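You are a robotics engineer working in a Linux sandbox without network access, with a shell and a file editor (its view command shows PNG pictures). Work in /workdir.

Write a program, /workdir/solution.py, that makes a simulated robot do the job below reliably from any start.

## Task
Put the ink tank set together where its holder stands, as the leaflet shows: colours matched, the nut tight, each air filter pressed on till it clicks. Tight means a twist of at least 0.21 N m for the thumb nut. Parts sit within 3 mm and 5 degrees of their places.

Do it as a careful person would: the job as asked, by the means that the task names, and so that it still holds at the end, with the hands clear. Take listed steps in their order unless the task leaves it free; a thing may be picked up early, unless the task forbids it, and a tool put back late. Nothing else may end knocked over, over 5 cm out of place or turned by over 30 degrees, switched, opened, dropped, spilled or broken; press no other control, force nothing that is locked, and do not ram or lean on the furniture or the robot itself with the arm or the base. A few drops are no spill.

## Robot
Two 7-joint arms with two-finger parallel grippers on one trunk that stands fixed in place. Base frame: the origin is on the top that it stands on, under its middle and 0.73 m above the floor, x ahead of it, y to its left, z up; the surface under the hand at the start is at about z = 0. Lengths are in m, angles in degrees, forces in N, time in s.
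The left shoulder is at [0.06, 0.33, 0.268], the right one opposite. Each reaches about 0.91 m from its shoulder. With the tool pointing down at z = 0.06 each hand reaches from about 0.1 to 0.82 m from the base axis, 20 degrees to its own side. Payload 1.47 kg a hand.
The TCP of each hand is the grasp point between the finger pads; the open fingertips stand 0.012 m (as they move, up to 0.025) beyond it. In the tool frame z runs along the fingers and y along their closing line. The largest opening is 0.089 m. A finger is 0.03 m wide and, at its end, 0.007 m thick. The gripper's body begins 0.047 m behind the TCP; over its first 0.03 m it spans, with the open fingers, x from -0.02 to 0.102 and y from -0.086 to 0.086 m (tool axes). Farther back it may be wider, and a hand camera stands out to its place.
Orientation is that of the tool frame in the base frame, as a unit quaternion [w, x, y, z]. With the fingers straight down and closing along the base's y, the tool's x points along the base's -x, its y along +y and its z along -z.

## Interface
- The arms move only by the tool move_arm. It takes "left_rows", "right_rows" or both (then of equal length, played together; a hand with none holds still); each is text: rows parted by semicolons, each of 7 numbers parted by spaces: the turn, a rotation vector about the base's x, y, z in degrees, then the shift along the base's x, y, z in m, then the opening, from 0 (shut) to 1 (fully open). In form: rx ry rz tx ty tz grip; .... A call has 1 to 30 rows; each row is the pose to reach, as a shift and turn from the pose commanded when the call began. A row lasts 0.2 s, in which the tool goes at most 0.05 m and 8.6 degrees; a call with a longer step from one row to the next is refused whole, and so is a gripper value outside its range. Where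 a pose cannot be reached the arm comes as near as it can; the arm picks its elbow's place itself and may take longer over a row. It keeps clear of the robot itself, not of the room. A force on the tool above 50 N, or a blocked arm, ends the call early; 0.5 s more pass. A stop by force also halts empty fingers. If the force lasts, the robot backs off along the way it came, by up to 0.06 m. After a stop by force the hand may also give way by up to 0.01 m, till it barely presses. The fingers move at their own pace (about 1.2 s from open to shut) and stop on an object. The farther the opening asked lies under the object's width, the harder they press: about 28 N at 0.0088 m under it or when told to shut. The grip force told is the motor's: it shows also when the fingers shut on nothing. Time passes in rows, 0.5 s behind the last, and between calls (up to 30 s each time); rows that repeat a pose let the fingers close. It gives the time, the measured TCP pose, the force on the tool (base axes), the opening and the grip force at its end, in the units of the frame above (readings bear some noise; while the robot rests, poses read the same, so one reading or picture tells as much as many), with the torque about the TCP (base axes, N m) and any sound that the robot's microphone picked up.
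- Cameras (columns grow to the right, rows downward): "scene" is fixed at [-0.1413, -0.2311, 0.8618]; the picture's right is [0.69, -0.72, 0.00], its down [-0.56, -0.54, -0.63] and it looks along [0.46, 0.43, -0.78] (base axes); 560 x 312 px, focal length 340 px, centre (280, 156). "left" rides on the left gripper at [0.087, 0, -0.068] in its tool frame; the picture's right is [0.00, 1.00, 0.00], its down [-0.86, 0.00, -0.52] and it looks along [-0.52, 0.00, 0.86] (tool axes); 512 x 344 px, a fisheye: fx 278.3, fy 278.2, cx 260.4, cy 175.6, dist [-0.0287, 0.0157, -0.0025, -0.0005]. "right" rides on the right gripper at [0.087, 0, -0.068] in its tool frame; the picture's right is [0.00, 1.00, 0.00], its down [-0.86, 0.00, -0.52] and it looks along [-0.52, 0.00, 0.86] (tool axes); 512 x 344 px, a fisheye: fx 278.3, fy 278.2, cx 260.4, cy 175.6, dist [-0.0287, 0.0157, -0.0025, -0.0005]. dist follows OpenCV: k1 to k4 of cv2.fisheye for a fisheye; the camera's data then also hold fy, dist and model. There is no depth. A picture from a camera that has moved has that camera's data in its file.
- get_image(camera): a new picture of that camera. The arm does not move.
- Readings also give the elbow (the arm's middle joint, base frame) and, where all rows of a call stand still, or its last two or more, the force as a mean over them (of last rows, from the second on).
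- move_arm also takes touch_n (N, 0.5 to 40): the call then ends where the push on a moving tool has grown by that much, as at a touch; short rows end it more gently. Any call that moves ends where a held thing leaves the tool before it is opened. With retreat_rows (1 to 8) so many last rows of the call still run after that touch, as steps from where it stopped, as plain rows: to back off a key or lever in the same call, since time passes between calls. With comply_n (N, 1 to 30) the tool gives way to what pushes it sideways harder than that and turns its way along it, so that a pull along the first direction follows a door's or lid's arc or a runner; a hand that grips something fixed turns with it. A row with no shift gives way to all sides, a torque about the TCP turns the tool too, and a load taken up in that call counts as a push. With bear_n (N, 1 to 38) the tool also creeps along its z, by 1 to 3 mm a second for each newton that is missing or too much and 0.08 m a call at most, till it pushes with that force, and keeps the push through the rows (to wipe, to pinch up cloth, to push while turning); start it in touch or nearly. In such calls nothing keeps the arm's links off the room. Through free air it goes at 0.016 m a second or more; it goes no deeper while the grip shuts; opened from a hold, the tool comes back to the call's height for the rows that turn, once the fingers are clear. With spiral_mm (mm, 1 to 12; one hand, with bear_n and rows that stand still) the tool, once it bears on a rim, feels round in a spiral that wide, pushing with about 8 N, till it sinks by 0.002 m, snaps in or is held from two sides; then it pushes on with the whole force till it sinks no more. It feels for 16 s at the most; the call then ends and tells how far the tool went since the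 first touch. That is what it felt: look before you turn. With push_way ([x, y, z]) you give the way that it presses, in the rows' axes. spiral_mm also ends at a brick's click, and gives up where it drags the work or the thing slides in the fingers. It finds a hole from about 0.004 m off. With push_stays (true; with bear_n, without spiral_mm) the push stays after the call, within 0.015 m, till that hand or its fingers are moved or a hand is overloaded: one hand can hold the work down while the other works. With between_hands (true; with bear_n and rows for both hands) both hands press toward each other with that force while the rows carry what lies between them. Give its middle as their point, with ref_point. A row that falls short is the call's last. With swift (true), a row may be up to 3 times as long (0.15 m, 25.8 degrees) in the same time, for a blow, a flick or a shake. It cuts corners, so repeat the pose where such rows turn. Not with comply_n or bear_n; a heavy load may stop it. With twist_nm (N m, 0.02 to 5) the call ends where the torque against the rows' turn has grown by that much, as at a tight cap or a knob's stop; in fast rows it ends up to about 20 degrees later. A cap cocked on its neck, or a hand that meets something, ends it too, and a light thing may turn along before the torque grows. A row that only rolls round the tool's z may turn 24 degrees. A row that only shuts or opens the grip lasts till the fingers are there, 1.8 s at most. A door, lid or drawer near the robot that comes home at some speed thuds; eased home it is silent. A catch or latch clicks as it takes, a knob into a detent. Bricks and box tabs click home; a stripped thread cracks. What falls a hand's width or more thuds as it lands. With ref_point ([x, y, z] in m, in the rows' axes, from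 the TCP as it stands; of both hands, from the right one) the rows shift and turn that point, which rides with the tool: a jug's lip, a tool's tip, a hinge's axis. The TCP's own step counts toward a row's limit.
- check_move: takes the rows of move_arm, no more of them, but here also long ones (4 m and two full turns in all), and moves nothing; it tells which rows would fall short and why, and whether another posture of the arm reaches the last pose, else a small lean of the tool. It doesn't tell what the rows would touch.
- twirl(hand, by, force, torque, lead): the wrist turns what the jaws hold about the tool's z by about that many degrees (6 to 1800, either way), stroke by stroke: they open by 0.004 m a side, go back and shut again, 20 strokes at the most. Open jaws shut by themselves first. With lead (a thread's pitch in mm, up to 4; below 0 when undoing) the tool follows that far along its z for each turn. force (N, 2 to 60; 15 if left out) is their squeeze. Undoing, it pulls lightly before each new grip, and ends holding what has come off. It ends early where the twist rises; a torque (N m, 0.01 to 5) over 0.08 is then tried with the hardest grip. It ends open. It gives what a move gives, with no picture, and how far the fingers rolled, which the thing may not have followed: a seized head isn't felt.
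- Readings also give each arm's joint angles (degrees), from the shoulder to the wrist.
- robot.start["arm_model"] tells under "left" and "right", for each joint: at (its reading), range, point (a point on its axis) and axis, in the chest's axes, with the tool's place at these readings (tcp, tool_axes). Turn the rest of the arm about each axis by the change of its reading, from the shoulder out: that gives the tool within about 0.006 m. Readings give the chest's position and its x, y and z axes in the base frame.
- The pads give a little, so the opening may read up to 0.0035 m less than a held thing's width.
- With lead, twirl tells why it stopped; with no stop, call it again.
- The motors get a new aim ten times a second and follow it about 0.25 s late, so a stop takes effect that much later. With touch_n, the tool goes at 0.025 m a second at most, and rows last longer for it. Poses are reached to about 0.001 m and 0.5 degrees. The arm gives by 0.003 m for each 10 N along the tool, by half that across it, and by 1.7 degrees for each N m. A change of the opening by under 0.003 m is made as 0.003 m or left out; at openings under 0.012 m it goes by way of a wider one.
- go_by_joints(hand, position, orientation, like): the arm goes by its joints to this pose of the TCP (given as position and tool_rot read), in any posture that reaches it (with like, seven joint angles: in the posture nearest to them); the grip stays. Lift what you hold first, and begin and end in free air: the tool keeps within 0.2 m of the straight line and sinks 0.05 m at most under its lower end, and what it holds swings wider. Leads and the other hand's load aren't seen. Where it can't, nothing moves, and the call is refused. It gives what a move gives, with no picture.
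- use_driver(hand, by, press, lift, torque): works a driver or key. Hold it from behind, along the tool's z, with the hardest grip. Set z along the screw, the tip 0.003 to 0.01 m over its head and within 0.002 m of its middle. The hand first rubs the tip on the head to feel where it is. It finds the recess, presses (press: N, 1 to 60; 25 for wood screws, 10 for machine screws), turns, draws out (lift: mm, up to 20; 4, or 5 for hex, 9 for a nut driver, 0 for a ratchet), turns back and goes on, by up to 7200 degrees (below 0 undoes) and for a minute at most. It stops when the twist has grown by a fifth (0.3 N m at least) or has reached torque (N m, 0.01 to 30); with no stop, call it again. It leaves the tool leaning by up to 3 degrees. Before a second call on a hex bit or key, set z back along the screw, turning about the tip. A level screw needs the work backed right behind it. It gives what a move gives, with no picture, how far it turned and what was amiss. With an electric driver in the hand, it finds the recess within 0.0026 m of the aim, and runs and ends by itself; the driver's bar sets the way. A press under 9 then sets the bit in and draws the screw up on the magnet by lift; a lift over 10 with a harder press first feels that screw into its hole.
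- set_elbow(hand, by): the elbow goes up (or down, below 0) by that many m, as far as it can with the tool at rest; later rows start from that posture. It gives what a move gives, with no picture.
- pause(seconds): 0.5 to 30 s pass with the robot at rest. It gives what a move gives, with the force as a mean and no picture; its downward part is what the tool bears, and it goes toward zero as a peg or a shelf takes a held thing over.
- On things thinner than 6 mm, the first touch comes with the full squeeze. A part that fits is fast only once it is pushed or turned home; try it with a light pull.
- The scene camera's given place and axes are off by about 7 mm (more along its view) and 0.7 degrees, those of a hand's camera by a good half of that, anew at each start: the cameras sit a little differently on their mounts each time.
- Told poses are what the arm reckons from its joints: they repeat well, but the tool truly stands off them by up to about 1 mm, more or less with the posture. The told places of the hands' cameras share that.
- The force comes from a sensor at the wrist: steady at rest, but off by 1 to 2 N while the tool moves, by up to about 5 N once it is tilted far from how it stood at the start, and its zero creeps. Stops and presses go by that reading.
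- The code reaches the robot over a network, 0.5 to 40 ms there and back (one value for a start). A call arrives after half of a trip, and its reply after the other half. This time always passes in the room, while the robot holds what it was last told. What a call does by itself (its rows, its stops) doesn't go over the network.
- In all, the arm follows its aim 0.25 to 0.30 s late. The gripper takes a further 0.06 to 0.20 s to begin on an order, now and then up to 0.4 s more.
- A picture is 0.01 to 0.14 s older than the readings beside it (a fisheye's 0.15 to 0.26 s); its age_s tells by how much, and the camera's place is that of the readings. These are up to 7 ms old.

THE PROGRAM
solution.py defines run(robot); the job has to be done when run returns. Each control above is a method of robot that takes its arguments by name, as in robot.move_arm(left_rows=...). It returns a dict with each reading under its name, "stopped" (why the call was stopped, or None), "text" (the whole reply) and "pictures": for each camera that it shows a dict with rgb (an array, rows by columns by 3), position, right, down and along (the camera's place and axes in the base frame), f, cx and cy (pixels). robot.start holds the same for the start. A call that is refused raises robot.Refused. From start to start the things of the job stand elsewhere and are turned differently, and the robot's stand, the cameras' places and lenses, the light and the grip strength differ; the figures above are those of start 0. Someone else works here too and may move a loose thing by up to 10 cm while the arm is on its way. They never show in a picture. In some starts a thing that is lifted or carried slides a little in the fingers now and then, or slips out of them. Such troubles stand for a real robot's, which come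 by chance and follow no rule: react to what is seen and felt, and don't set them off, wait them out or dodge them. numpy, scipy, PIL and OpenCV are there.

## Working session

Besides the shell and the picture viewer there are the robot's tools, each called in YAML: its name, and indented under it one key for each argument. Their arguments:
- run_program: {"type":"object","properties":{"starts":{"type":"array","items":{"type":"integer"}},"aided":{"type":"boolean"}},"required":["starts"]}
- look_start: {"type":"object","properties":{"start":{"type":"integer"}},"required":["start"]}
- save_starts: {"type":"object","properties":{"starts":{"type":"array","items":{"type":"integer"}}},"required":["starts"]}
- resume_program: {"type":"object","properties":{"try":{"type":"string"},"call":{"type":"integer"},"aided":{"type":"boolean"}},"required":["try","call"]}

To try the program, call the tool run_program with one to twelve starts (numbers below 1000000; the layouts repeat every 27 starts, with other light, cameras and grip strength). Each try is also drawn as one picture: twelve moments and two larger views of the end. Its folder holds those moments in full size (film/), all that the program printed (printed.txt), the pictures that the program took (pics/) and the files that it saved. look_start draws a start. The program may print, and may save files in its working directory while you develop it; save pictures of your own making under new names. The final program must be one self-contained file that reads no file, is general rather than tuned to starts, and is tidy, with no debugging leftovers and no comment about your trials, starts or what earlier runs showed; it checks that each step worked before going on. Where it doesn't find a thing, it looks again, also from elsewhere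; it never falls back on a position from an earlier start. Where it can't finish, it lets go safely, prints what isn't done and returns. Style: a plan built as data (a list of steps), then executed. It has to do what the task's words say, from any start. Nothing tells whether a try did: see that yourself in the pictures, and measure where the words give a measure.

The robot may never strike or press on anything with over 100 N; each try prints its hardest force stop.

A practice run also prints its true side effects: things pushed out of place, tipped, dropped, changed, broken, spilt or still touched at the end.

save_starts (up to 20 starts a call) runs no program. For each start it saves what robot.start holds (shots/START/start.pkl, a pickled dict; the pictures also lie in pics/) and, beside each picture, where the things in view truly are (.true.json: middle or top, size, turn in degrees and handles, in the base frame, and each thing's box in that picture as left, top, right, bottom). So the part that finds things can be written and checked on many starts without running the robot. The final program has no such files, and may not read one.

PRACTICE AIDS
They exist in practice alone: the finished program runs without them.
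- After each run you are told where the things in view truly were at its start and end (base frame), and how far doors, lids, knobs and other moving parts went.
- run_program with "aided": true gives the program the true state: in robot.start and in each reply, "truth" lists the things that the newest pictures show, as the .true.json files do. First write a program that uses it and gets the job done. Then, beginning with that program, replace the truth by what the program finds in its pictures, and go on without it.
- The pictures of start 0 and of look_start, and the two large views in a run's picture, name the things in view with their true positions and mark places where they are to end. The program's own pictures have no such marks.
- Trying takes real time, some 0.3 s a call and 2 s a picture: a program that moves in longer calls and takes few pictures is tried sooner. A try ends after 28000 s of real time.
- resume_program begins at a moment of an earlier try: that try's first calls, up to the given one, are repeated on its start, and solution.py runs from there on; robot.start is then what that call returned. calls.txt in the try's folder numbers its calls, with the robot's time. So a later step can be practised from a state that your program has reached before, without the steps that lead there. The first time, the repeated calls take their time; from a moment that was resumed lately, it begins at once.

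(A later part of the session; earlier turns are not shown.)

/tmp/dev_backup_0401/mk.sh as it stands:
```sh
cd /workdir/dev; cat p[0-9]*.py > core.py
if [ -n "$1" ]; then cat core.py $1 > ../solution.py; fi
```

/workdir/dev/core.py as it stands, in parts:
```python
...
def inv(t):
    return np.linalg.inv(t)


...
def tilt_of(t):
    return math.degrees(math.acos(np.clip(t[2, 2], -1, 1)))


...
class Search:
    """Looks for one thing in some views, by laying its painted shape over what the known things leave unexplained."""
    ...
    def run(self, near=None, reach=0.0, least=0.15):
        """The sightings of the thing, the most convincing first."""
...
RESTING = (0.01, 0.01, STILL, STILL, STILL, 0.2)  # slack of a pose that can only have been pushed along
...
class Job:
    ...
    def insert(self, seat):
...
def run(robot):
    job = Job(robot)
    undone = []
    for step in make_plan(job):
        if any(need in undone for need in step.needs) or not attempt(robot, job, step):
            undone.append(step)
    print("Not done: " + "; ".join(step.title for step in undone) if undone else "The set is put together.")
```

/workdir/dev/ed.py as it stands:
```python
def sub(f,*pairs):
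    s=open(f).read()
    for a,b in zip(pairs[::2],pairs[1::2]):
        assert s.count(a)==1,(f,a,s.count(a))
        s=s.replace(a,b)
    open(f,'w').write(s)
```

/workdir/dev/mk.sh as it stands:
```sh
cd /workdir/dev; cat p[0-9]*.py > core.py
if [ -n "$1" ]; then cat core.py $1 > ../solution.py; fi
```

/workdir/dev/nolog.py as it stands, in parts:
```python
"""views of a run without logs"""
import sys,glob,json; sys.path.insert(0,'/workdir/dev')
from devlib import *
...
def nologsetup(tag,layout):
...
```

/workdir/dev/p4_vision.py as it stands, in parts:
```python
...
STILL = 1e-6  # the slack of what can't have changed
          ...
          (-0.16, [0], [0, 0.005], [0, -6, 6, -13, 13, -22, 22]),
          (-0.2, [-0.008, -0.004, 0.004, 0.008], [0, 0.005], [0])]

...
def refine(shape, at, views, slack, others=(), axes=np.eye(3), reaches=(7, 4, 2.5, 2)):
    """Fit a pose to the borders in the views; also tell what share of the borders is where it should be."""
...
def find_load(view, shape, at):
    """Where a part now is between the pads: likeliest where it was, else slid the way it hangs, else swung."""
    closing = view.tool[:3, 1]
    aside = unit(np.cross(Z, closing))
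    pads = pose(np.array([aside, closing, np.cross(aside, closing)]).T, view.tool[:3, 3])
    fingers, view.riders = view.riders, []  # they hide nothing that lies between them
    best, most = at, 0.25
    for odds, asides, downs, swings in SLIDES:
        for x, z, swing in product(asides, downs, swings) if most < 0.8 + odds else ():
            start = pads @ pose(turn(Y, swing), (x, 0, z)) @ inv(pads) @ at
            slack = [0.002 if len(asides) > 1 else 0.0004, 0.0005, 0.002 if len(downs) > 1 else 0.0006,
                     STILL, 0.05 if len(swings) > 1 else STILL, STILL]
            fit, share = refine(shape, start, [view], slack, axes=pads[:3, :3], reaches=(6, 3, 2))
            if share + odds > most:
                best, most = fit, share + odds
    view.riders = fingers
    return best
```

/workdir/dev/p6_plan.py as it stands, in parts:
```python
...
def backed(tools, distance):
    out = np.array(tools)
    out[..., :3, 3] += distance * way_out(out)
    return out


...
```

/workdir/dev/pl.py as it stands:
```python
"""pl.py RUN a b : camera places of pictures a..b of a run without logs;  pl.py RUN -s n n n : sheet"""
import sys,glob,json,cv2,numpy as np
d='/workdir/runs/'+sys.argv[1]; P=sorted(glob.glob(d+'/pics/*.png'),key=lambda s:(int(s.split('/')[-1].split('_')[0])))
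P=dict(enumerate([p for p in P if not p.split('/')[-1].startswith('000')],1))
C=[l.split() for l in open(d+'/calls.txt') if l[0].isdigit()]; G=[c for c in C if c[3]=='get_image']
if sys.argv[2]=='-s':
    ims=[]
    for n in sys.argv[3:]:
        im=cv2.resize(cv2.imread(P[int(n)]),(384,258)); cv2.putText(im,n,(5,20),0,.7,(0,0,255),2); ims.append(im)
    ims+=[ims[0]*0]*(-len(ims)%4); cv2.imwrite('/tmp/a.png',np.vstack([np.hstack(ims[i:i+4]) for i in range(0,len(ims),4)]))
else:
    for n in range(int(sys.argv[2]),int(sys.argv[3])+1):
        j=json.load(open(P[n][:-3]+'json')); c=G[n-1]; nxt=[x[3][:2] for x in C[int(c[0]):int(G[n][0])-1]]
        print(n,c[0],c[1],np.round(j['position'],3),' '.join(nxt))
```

View /tmp/a.png

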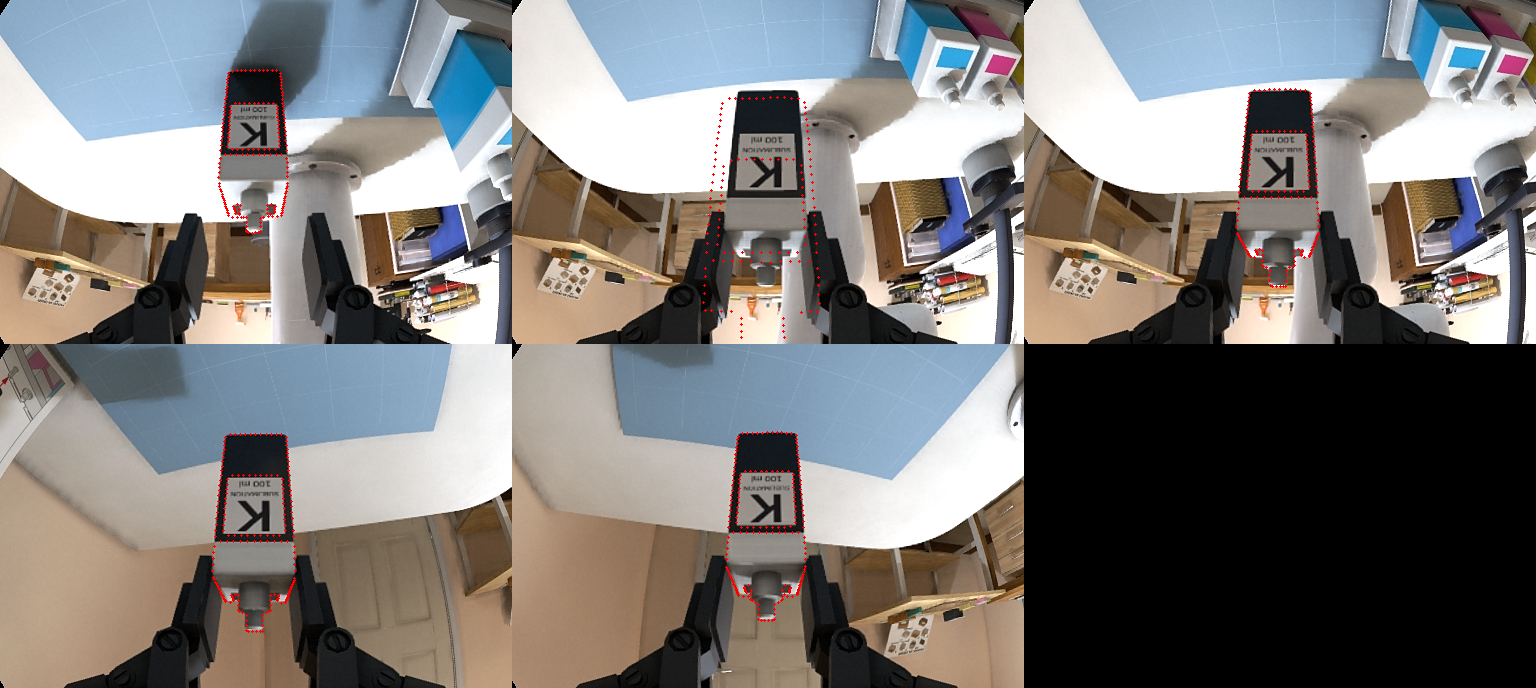

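```bash
cd /workdir/dev; export OMP_NUM_THREADS=1; grep -n "def backed" -A8 p6_plan.py; grep -n "def aloft" -A10 p6_plan.py; grep -n "^CRUISE\|^GAP\|^DROP" p*.py; cat > /tmp/e.py <<'E'
import sys; sys.path.insert(0,'/workdir/dev')
from ed import sub
sub('p4_vision.py',
"          (-0.2, [-0.008, -0.004, 0.004, 0.008], [0, 0.005], [0])]",
"          (-0.2, [-0.008, -0.004, 0.004, 0.008], [0, 0.005], [0]),\n          (-0.25, [0, -0.008, 0.008], np.arange(0.014, 0.06, 0.004), [0, -9, 9])]",
"""        for x, z, swing in product(asides, downs, swings) if most < 0.8 + odds else ():
""","""        downs = [z for z in downs if z < max(0.012, shape.high[2] - 0.03)]  # only a tall part stays in over a long way
        for x, z, swing in product(asides, downs, swings) if most < 0.8 + odds else ():
""")
E
python3 /tmp/e.py; sh mk.sh; cat > /tmp/q.py <<'E'
import sys,time; sys.path.insert(0,'/workdir/dev')
from nolog import *
np.set_printoptions(precision=4,suppress=True,linewidth=200)
job,V,view=nologsetup('028_start174',12); t=job.things['black tank']
at=Search(job.room,t,[view(n,.088) for n in (36,37,38)]).run(np.array([.214,.376]),.1)[0].at
v=view(40,.07); at,sh=refine(t.shape,at,[v],RESTING)
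take=v.tool@inv(backed(v.tool,.07))@v.tool; held=inv(take)@at; print('planned tcp in tank',inv(held)[:3,3])
for n in 41,42,43,46,52:
    v=view(n,.034); t0=time.time(); f=find_load(v,t.shape,v.tool@held); v.riders=[]
    print(n,(inv(f)@v.tool)[:3,3],'tilt %.1f share %.2f t %.1f'%(tilt_of(f),refine(t.shape,f,[v],[STILL]*6,reaches=(2,))[1],time.time()-t0))
E
python3 /tmp/q.py
```

```text
73:def backed(tools, distance):
74-    out = np.array(tools)
75-    out[..., :3, 3] += distance * way_out(out)
76-    return out
77-
78-
79-def look_pose(target, side, slant, distance):
80-    """The tool pose whose camera sees the target clear of the fingers, at that slant from the vertical."""
81-    aim = 21.0
86:def aloft(tool, balls):
87-    """The pose on the way out of this one where the hand and its load are at cruising height."""
88-    lowest = (apply(tool, balls[:, :3])[:, 2] - balls[:, 3]).min()
89-    return backed(tool, max(0.0, CRUISE - lowest) / way_out(tool)[2])
90-
91-
92-class Body:
93-    """One arm's reach and bulk."""
94-
95-    def __init__(self, start, hand, room):
96-        self.chain, self.room = Chain(start, hand), room
p6_plan.py:6:GAP = 0.006  # between each pad and a part before the grip shuts
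p6_plan.py:7:CRUISE = 0.15  # the hand and its load travel above everything on the table
p6_plan.py:9:DROP = 0.004  # how far a part that is put down may be let fall where the fingers have no room
planned tcp in tank [-0.0085  0.0003  0.0569]
41 [-0.0182 -0.0006  0.0956] tilt 1.3 share 0.70 t 2.1
42 [-0.0151 -0.0006  0.0955] tilt 0.7 share 0.66 t 2.0
43 [-0.0157 -0.0007  0.0957] tilt 0.1 share 0.66 t 2.1
46 [-0.0182 -0.0005  0.1016] tilt 2.0 share 0.70 t 2.0
52 [-0.0171 -0.0004  0.101 ] tilt 2.0 share 0.71 t 2.1
```

```bash
cd /workdir; grep -c get_image runs/028_start187/calls.txt; python3 dev/pl.py 028_start187 20 145 | awk '{ $1=$1; print }' | grep "mo" | cut -c1-110
```

```text
153
20 66 118.5 [0.27 0.341 0.204] mo mo mo mo mo pa
21 73 126.5 [0.27 0.341 0.214] mo go pa
24 83 140.6 [0.3 0.388 0.36 ] go mo pa
31 105 167.7 [0.3 0.388 0.36 ] go mo pa
38 127 196.3 [0.301 0.388 0.36 ] go mo pa
39 131 201.0 [0.368 0.5 0.238] mo mo mo mo go pa
40 138 216.0 [0.271 0.298 0.293] mo pa
41 141 222.5 [0.269 0.298 0.2 ] mo mo mo mo mo pa
42 148 231.0 [0.27 0.298 0.21 ] mo go pa
45 158 245.3 [0.388 0.402 0.361] go mo pa
46 162 251.2 [0.461 0.571 0.238] mo mo mo mo go mo go pa
55 195 296.7 [0.359 0.14 0.284] go mo pa
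56 199 306.0 [0.569 0.199 0.212] mo pa
57 202 308.6 [0.558 0.204 0.154] mo mo mo mo pa
59 212 324.9 [0.491 0.285 0.302] mo mo mo mo mo go pa
62 226 349.7 [0.404 0.349 0.368] go mo pa
63 230 355.4 [0.49 0.111 0.241] mo mo mo mo go pa
64 237 370.1 [0.27 0.228 0.293] mo pa
65 240 376.6 [0.269 0.227 0.199] mo mo mo mo mo pa
66 247 385.2 [0.27 0.227 0.213] mo go pa
69 257 396.9 [0.213 0.165 0.222] go mo pa
70 261 410.5 [0.351 0.388 0.191] mo pa
71 264 412.8 [0.339 0.386 0.148] mo mo mo mo pa
73 273 425.9 [0.356 0.226 0.22 ] mo mo mo mo mo go pa
76 287 448.6 [0.322 0.473 0.361] go mo pa
77 291 455.0 [0.481 0.354 0.241] mo mo mo mo go pa
78 298 468.1 [0.269 0.008 0.291] mo pa
79 301 474.9 [0.27 0.009 0.2 ] mo mo mo mo mo pa
80 308 483.3 [0.27 0.009 0.209] mo go pa
83 318 495.7 [0.323 0.059 0.27 ] go mo pa
84 322 502.0 [ 0.231 -0.152 0.239] mo pa
85 325 504.3 [ 0.232 -0.153 0.186] mo mo mo mo mo mo go pa
91 349 535.9 [ 0.08 -0.05 0.271] go mo pa
92 353 541.1 [ 0.234 -0.154 0.243] mo pa
93 356 543.5 [ 0.233 -0.153 0.186] mo mo mo mo go pa
94 363 554.5 [0.26 0.088 0.245] mo pa
95 366 557.7 [0.26 0.087 0.227] mo mo mo mo mo pa
99 382 575.7 [0.263 0.255 0.247] go mo pa
100 386 595.7 [0.13 0.032 0.193] mo pa
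101 389 598.3 [0.143 0.052 0.121] mo mo mo mo pa
103 398 611.7 [0.527 0.166 0.201] mo mo mo mo mo go pa
106 412 635.3 [0.369 0.398 0.23 ] go mo pa
107 416 639.3 [0.414 0.363 0.241] mo pa
108 419 641.6 [0.414 0.363 0.188] mo mo mo mo go pa
109 426 653.6 [0.26 0.262 0.258] mo pa
110 429 656.4 [0.261 0.263 0.238] mo mo mo mo mo pa
112 439 666.2 [0.304 0.25 0.242] mo mo tw mo tw mo tw mo tw mo mo mo mo go pa
115 461 848.7 [ 0.338 -0.085 0.243] go mo pa
116 465 853.1 [ 0.29 -0.071 0.242] mo pa
117 468 855.6 [ 0.296 -0.072 0.175] mo mo mo mo go pa
118 475 867.8 [0.261 0.34 0.247] mo pa
119 478 871.1 [0.261 0.34 0.224] mo mo mo pa
120 483 875.7 [0.261 0.34 0.213] mo mo mo mo pa
121 489 886.1 [0.26 0.341 0.256] mo pa
122 492 888.5 [0.284 0.337 0.262] mo mo mo mo mo mo mo mo mo mo mo go pa
125 512 913.5 [ 0.294 -0.012 0.243] go mo pa
126 516 922.6 [0.382 0.098 0.243] mo pa
127 519 925.2 [0.388 0.1 0.175] mo mo mo mo go pa
128 526 936.8 [0.261 0.298 0.247] mo pa
129 529 939.9 [0.26 0.298 0.224] mo mo mo mo mo pa
130 536 947.0 [0.261 0.298 0.257] mo pa
131 539 949.1 [0.26 0.298 0.262] mo mo mo mo mo mo mo mo mo mo mo mo mo go pa
134 561 976.3 [ 0.215 -0.058 0.244] go mo pa
135 565 985.7 [0.304 0.033 0.243] mo pa
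136 568 988.2 [0.304 0.032 0.174] mo mo mo mo go pa
137 575 999.5 [0.26 0.226 0.247] mo pa
138 578 1002.6 [0.259 0.226 0.223] mo mo mo mo mo pa
140 589 1016.4 [0.26 0.051 0.243] mo mo mo mo mo mo mo mo mo mo mo go pa
143 609 1042.2 [0.472 0.035 0.243] go mo pa
144 613 1046.7 [0.45 0.035 0.242] mo pa
145 616 1049.4 [0.451 0.035 0.175] mo mo mo mo go pa
```

```bash
cd /workdir/dev; sh mk.sh tail.py
```

```text
(no output)
```

run_program:
  starts: [174,187]

```text
start 174: the program ran to its end; ended at 1035 s after 602 calls; force stops 0; side effects: none; picture: runs/029_start174/film.png
truly, at the start (base frame, m): cyan ink tank middle [0.378, 0.16, 0.059], turned 33.0 degrees; magenta ink tank middle [0.251, 0.522, 0.059], turned -44.0 degrees; yellow ink tank middle [0.397, 0.492, 0.059], turned 153.0 degrees; black ink tank middle [0.214, 0.376, 0.059], turned 84.0 degrees; clamp bar middle [0.232, -0.065, 0.026], turned -90.0 degrees; cyan air filter middle [0.096, -0.11, 0.011], turned -95.0 degrees; magenta air filter middle [0.375, 0.047, 0.02], turned 132.0 degrees; yellow air filter middle [0.274, -0.065, 0.02], turned -78.0 degrees; black air filter middle [0.4, -0.06, 0.02], turned -47.0 degrees; thumb nut middle [0.171, -0.005, 0.014], turned -140.0 degrees; blue project board middle [0.355, 0.175, 0.011], turned -90.0 degrees; tank holder middle [0.262, 0.175, 0.064], turned -90.0 degrees; leaflet middle [0.635, 0.175, 0.133], turned -90.0 degrees
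truly, at the end (base frame, m): cyan ink tank middle [0.27, 0.254, 0.067], turned -90.0 degrees; magenta ink tank middle [0.27, 0.211, 0.067], turned -91.0 degrees; yellow ink tank middle [0.27, 0.14, 0.067], turned -90.0 degrees; black ink tank middle [0.27, 0.097, 0.067], turned -90.0 degrees; clamp bar middle [0.259, 0.175, 0.102], turned 90.0 degrees; cyan air filter middle [0.26, 0.254, 0.12], turned 22.0 degrees; magenta air filter middle [0.26, 0.211, 0.12], turned 132.0 degrees; yellow air filter middle [0.26, 0.14, 0.12], turned -86.0 degrees; black air filter middle [0.26, 0.097, 0.12], turned -54.0 degrees; thumb nut middle [0.26, 0.175, 0.121], turned -56.0 degrees; box of coloured card middle [-0.005, -0.63, 0.039], turned -180.0 degrees
put the magenta tank into its pocket: the magenta tank slipped out of the fingers
put the magenta tank into its pocket: the magenta tank slipped out of the fingers
The set is put together.

start 187: the program ran to its end; ended at 1153 s after 677 calls; force stops 0; side effects: none; picture: runs/029_start187/film.png
truly, at the start (base frame, m): cyan ink tank middle [0.442, 0.286, 0.059], turned -77.0 degrees; magenta ink tank middle [0.281, 0.509, 0.059], turned 174.0 degrees; yellow ink tank middle [0.387, 0.524, 0.059], turned -147.0 degrees; black ink tank middle [0.204, 0.374, 0.059], turned 95.0 degrees; clamp bar middle [0.232, -0.065, 0.026], turned -90.0 degrees; cyan air filter middle [0.286, -0.159, 0.02], turned 79.0 degrees; magenta air filter middle [0.381, 0.012, 0.02], turned 81.0 degrees; yellow air filter middle [0.305, -0.055, 0.02], turned 180.0 degrees; black air filter middle [0.45, -0.053, 0.02], turned 37.0 degrees; thumb nut middle [0.133, 0.188, 0.014], turned 67.0 degrees;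 leaflet middle [0.635, 0.175, 0.133], turned -90.0 degrees; blue project board middle [0.355, 0.175, 0.011], turned -90.0 degrees; tank holder middle [0.262, 0.175, 0.064], turned -90.0 degrees
truly, at the end (base frame, m): cyan ink tank middle [0.27, 0.253, 0.067], turned -90.0 degrees; magenta ink tank middle [0.27, 0.211, 0.067], turned -91.0 degrees; yellow ink tank middle [0.27, 0.139, 0.067], turned -90.0 degrees; black ink tank middle [0.27, 0.096, 0.067], turned -90.0 degrees; clamp bar middle [0.261, 0.175, 0.102], turned 90.0 degrees; cyan air filter middle [0.26, 0.254, 0.12], turned -163.0 degrees; magenta air filter middle [0.26, 0.211, 0.12], turned 75.0 degrees; yellow air filter middle [0.26, 0.139, 0.12], turned 180.0 degrees; black air filter middle [0.26, 0.096, 0.12], turned 31.0 degrees; thumb nut middle [0.26, 0.175, 0.121], turned 5.0 degrees; box of coloured card middle [-0.005, -0.63, 0.039], turned 180.0 degrees
put the magenta tank into its pocket: the yellow tank is no longer where it was
put the magenta tank into its pocket: the yellow tank is no longer where it was
lay the clamp bar over the tanks: the clamp bar slipped out of the fingers
put the thumb nut on the stud: the thumb nut slipped out of the fingers
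The set is put together.
```

```bash
cd /workdir; awk '{d=$2-p; p=$2; if(($1>=162&&$1<=171)||($1>=325&&$1<=333)||($1>=479&&$1<=505)||($1>=529&&$1<=554)||($1>=578&&$1<=602)||$1>=617) printf "%s%s:%.1f ",substr($4,1,2),$1,d}' runs/028_start187/calls.txt; echo; python3 dev/pl.py 028_start187 -s 46 47 50 54 84 85 86 87 89 90 92 93
```

```text
ge162:0.1 mo163:0.8 mo164:4.8 mo165:2.0 mo166:2.1 go167:2.5 mo168:1.2 go169:1.4 pa170:1.1 ge171:0.0 ge325:0.1 mo326:1.0 mo327:4.0 mo328:1.4 mo329:1.2 mo330:1.0 mo331:1.2 go332:2.4 pa333:1.1 mo479:1.2 mo480:1.2 mo481:1.1 pa482:1.1 ge483:0.0 mo484:5.7 mo485:1.0 mo486:1.4 mo487:1.2 pa488:1.1 ge489:0.0 mo490:1.4 pa491:1.0 ge492:0.0 mo493:1.5 mo494:1.0 mo495:1.5 mo496:1.2 mo497:1.2 mo498:1.2 mo499:1.1 mo500:1.2 mo501:1.2 mo502:1.2 mo503:0.8 go504:2.1 pa505:1.1 ge529:0.1 mo530:1.0 mo531:1.1 mo532:1.6 mo533:1.2 mo534:1.2 pa535:1.0 ge536:0.0 mo537:1.0 pa538:1.0 ge539:0.1 mo540:1.5 mo541:0.9 mo542:1.5 mo543:1.2 mo544:1.2 mo545:1.1 mo546:1.2 mo547:1.2 mo548:1.2 mo549:1.2 mo550:1.2 mo551:1.0 mo552:1.1 go553:2.0 pa554:1.0 ge578:0.1 mo579:0.9 mo580:1.2 mo581:1.5 mo582:1.0 mo583:1.2 pa584:1.1 ge585:0.0 go586:1.6 go587:4.2 pa588:1.1 ge589:0.0 mo590:1.5 mo591:0.8 mo592:1.5 mo593:1.2 mo594:1.2 mo595:1.2 mo596:1.1 mo597:1.2 mo598:1.2 mo599:1.2 mo600:0.8 go601:3.1 pa602:1.1 mo617:0.8 mo618:4.0 mo619:1.4 mo620:2.3 go621:2.1 pa622:1.0 ge623:0.1 mo624:1.9 pa625:1.1 ge626:0.0 mo627:1.1 mo628:1.2 mo629:1.3 pa630:1.1 ge631:0.0 mo632:1.3 mo633:1.3 pa634:1.1 ge635:0.0 go636:2.8 pa637:1.0 ge638:0.1 mo639:1.5 mo640:0.8 mo641:1.5 mo642:1.2 mo643:1.2 mo644:1.2 mo645:1.2 mo646:1.1 mo647:1.2 mo648:1.2 mo649:1.2 mo650:1.2 mo651:0.8 go652:2.3 pa653:1.1 ge654:0.0 go655:2.2 pa656:1.0 ge657:0.1 go658:2.7 pa659:1.0 ge660:0.0 go661:4.8 
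```

View /tmp/a.png

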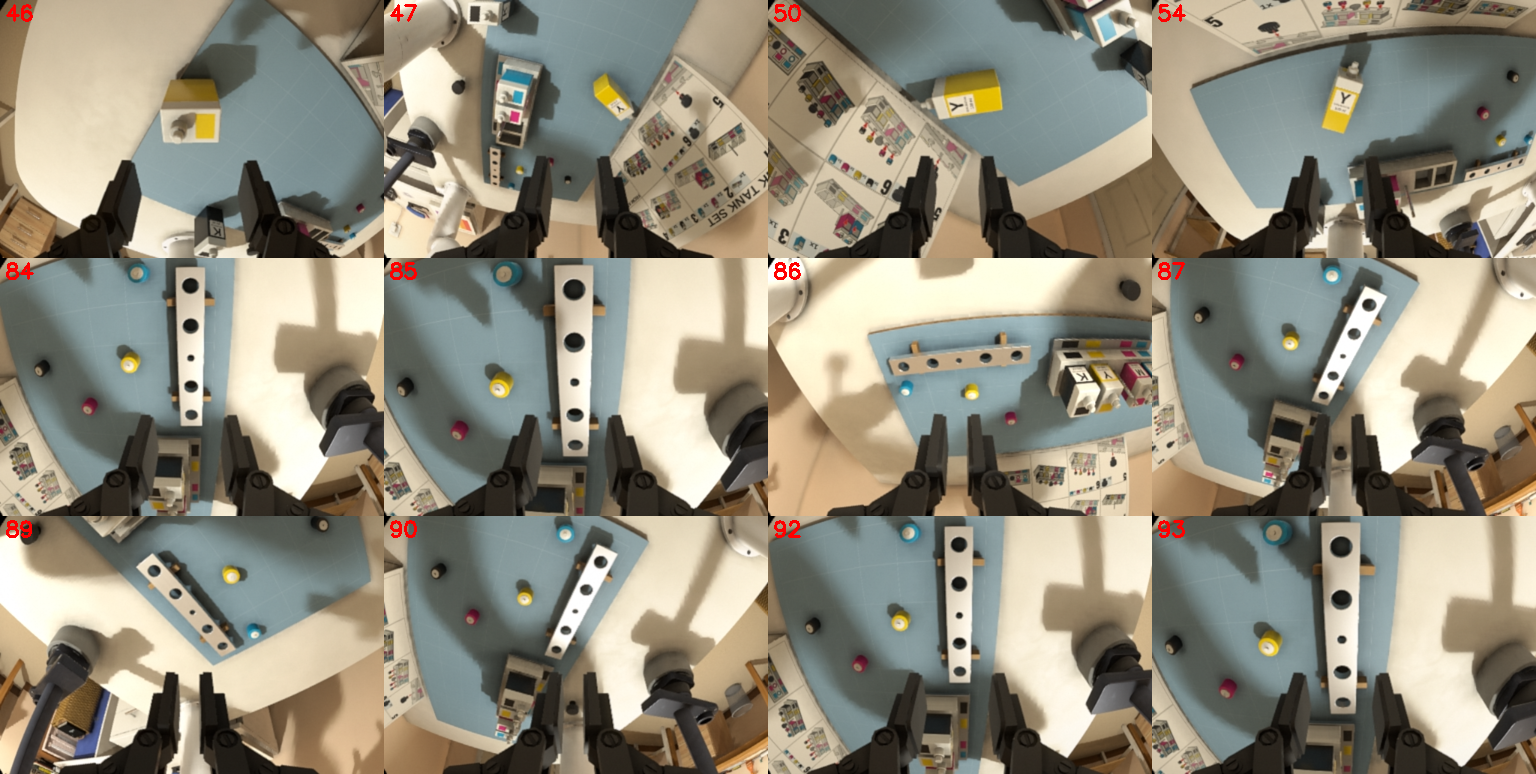

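```bash
cd /workdir; cat > solution.py <<'E'
def run(robot):
    s = robot.start
    print(s.get("stopped"), s["left_ft_force"], s["left_position"], s.get("heard"))
    print(s["text"][:500])
E
```

```text
(no output)
```

resume_program:
  try: "028_start187"
  call: 551

```text
start 187: the program ran to its end; ended at 964 s after 0 calls; force stops 1, the hardest at 50 N; side effects: vent magenta is still touched; picture: runs/030_start187/film.png
truly, at the start (base frame, m): cyan ink tank middle [0.442, 0.286, 0.059], turned -77.0 degrees; magenta ink tank middle [0.281, 0.509, 0.059], turned 174.0 degrees; yellow ink tank middle [0.387, 0.524, 0.059], turned -147.0 degrees; black ink tank middle [0.204, 0.374, 0.059], turned 95.0 degrees; clamp bar middle [0.232, -0.065, 0.026], turned -90.0 degrees; cyan air filter middle [0.286, -0.159, 0.02], turned 79.0 degrees; magenta air filter middle [0.381, 0.012, 0.02], turned 81.0 degrees; yellow air filter middle [0.305, -0.055, 0.02], turned 180.0 degrees; black air filter middle [0.45, -0.053, 0.02], turned 37.0 degrees; thumb nut middle [0.133, 0.188, 0.014], turned 67.0 degrees; leaflet middle [0.635, 0.175, 0.133], turned -90.0 degrees; blue project board middle [0.355, 0.175, 0.011], turned -90.0 degrees; tank holder middle [0.262, 0.175, 0.064], turned -90.0 degrees
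truly, at the end (base frame, m): cyan ink tank middle [0.27, 0.253, 0.067], turned -91.0 degrees; magenta ink tank middle [0.27, 0.211, 0.067], turned -91.0 degrees; yellow ink tank middle [0.27, 0.139, 0.067], turned -91.0 degrees; black ink tank middle [0.269, 0.096, 0.067], turned -90.0 degrees; clamp bar middle [0.259, 0.174, 0.102], turned -91.0 degrees; magenta air filter middle [0.26, 0.211, 0.12], turned 84.0 degrees; yellow air filter middle [0.305, -0.055, 0.02], turned 180.0 degrees; black air filter middle [0.45, -0.053, 0.02], turned 37.0 degrees; thumb nut middle [0.26, 0.175, 0.121], turned 65.0 degrees; tank holder middle [0.262, 0.175, 0.064], turned -90.0 degrees; blue project board middle [0.355, 0.175, 0.011], turned -90.0 degrees; leaflet middle [0.635, 0.175, 0.133], turned -90.0 degrees; box of coloured card middle [-0.005, -0.63, 0.039], turned 180.0 degrees
stopped in row 3 (left hand): the force on the tool passed its limit at 50 N (the readings are from after the stop); the commanded pose is now the measured one [-0.7, 1.1, 1.1] [0.2607, 0.2096, 0.1544] snap
clock: 963.5
left_position: [0.2607, 0.2096, 0.1544]
left_tool_rot: [0.009, 0.71, 0.705, 0.003]
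left_ft_force: [-0.7, 1.1, 1.1]
left_mean force: [-1.77, 1.63, 26.58]
left_wrist_torque: [-0.08, 0.03, 0.0]
left_opening: 0.0
left_grip_force: 22.2
left_joint angles: [28.0, -47.8, 3.1, 167.7, 2.7, 59.0, 118.3]
left_elbow: [-0.102, 0.413, 0.5041]
right_position: [0.3281, -0.5551, 0.3]
right_tool_rot: [-0.001, 0.94, -0.342, 0.0]
right_ft_force: [-1.0, 0.0, 0.3]
right_mean force: [-0.98, -0.01, 0.24]
ri
```

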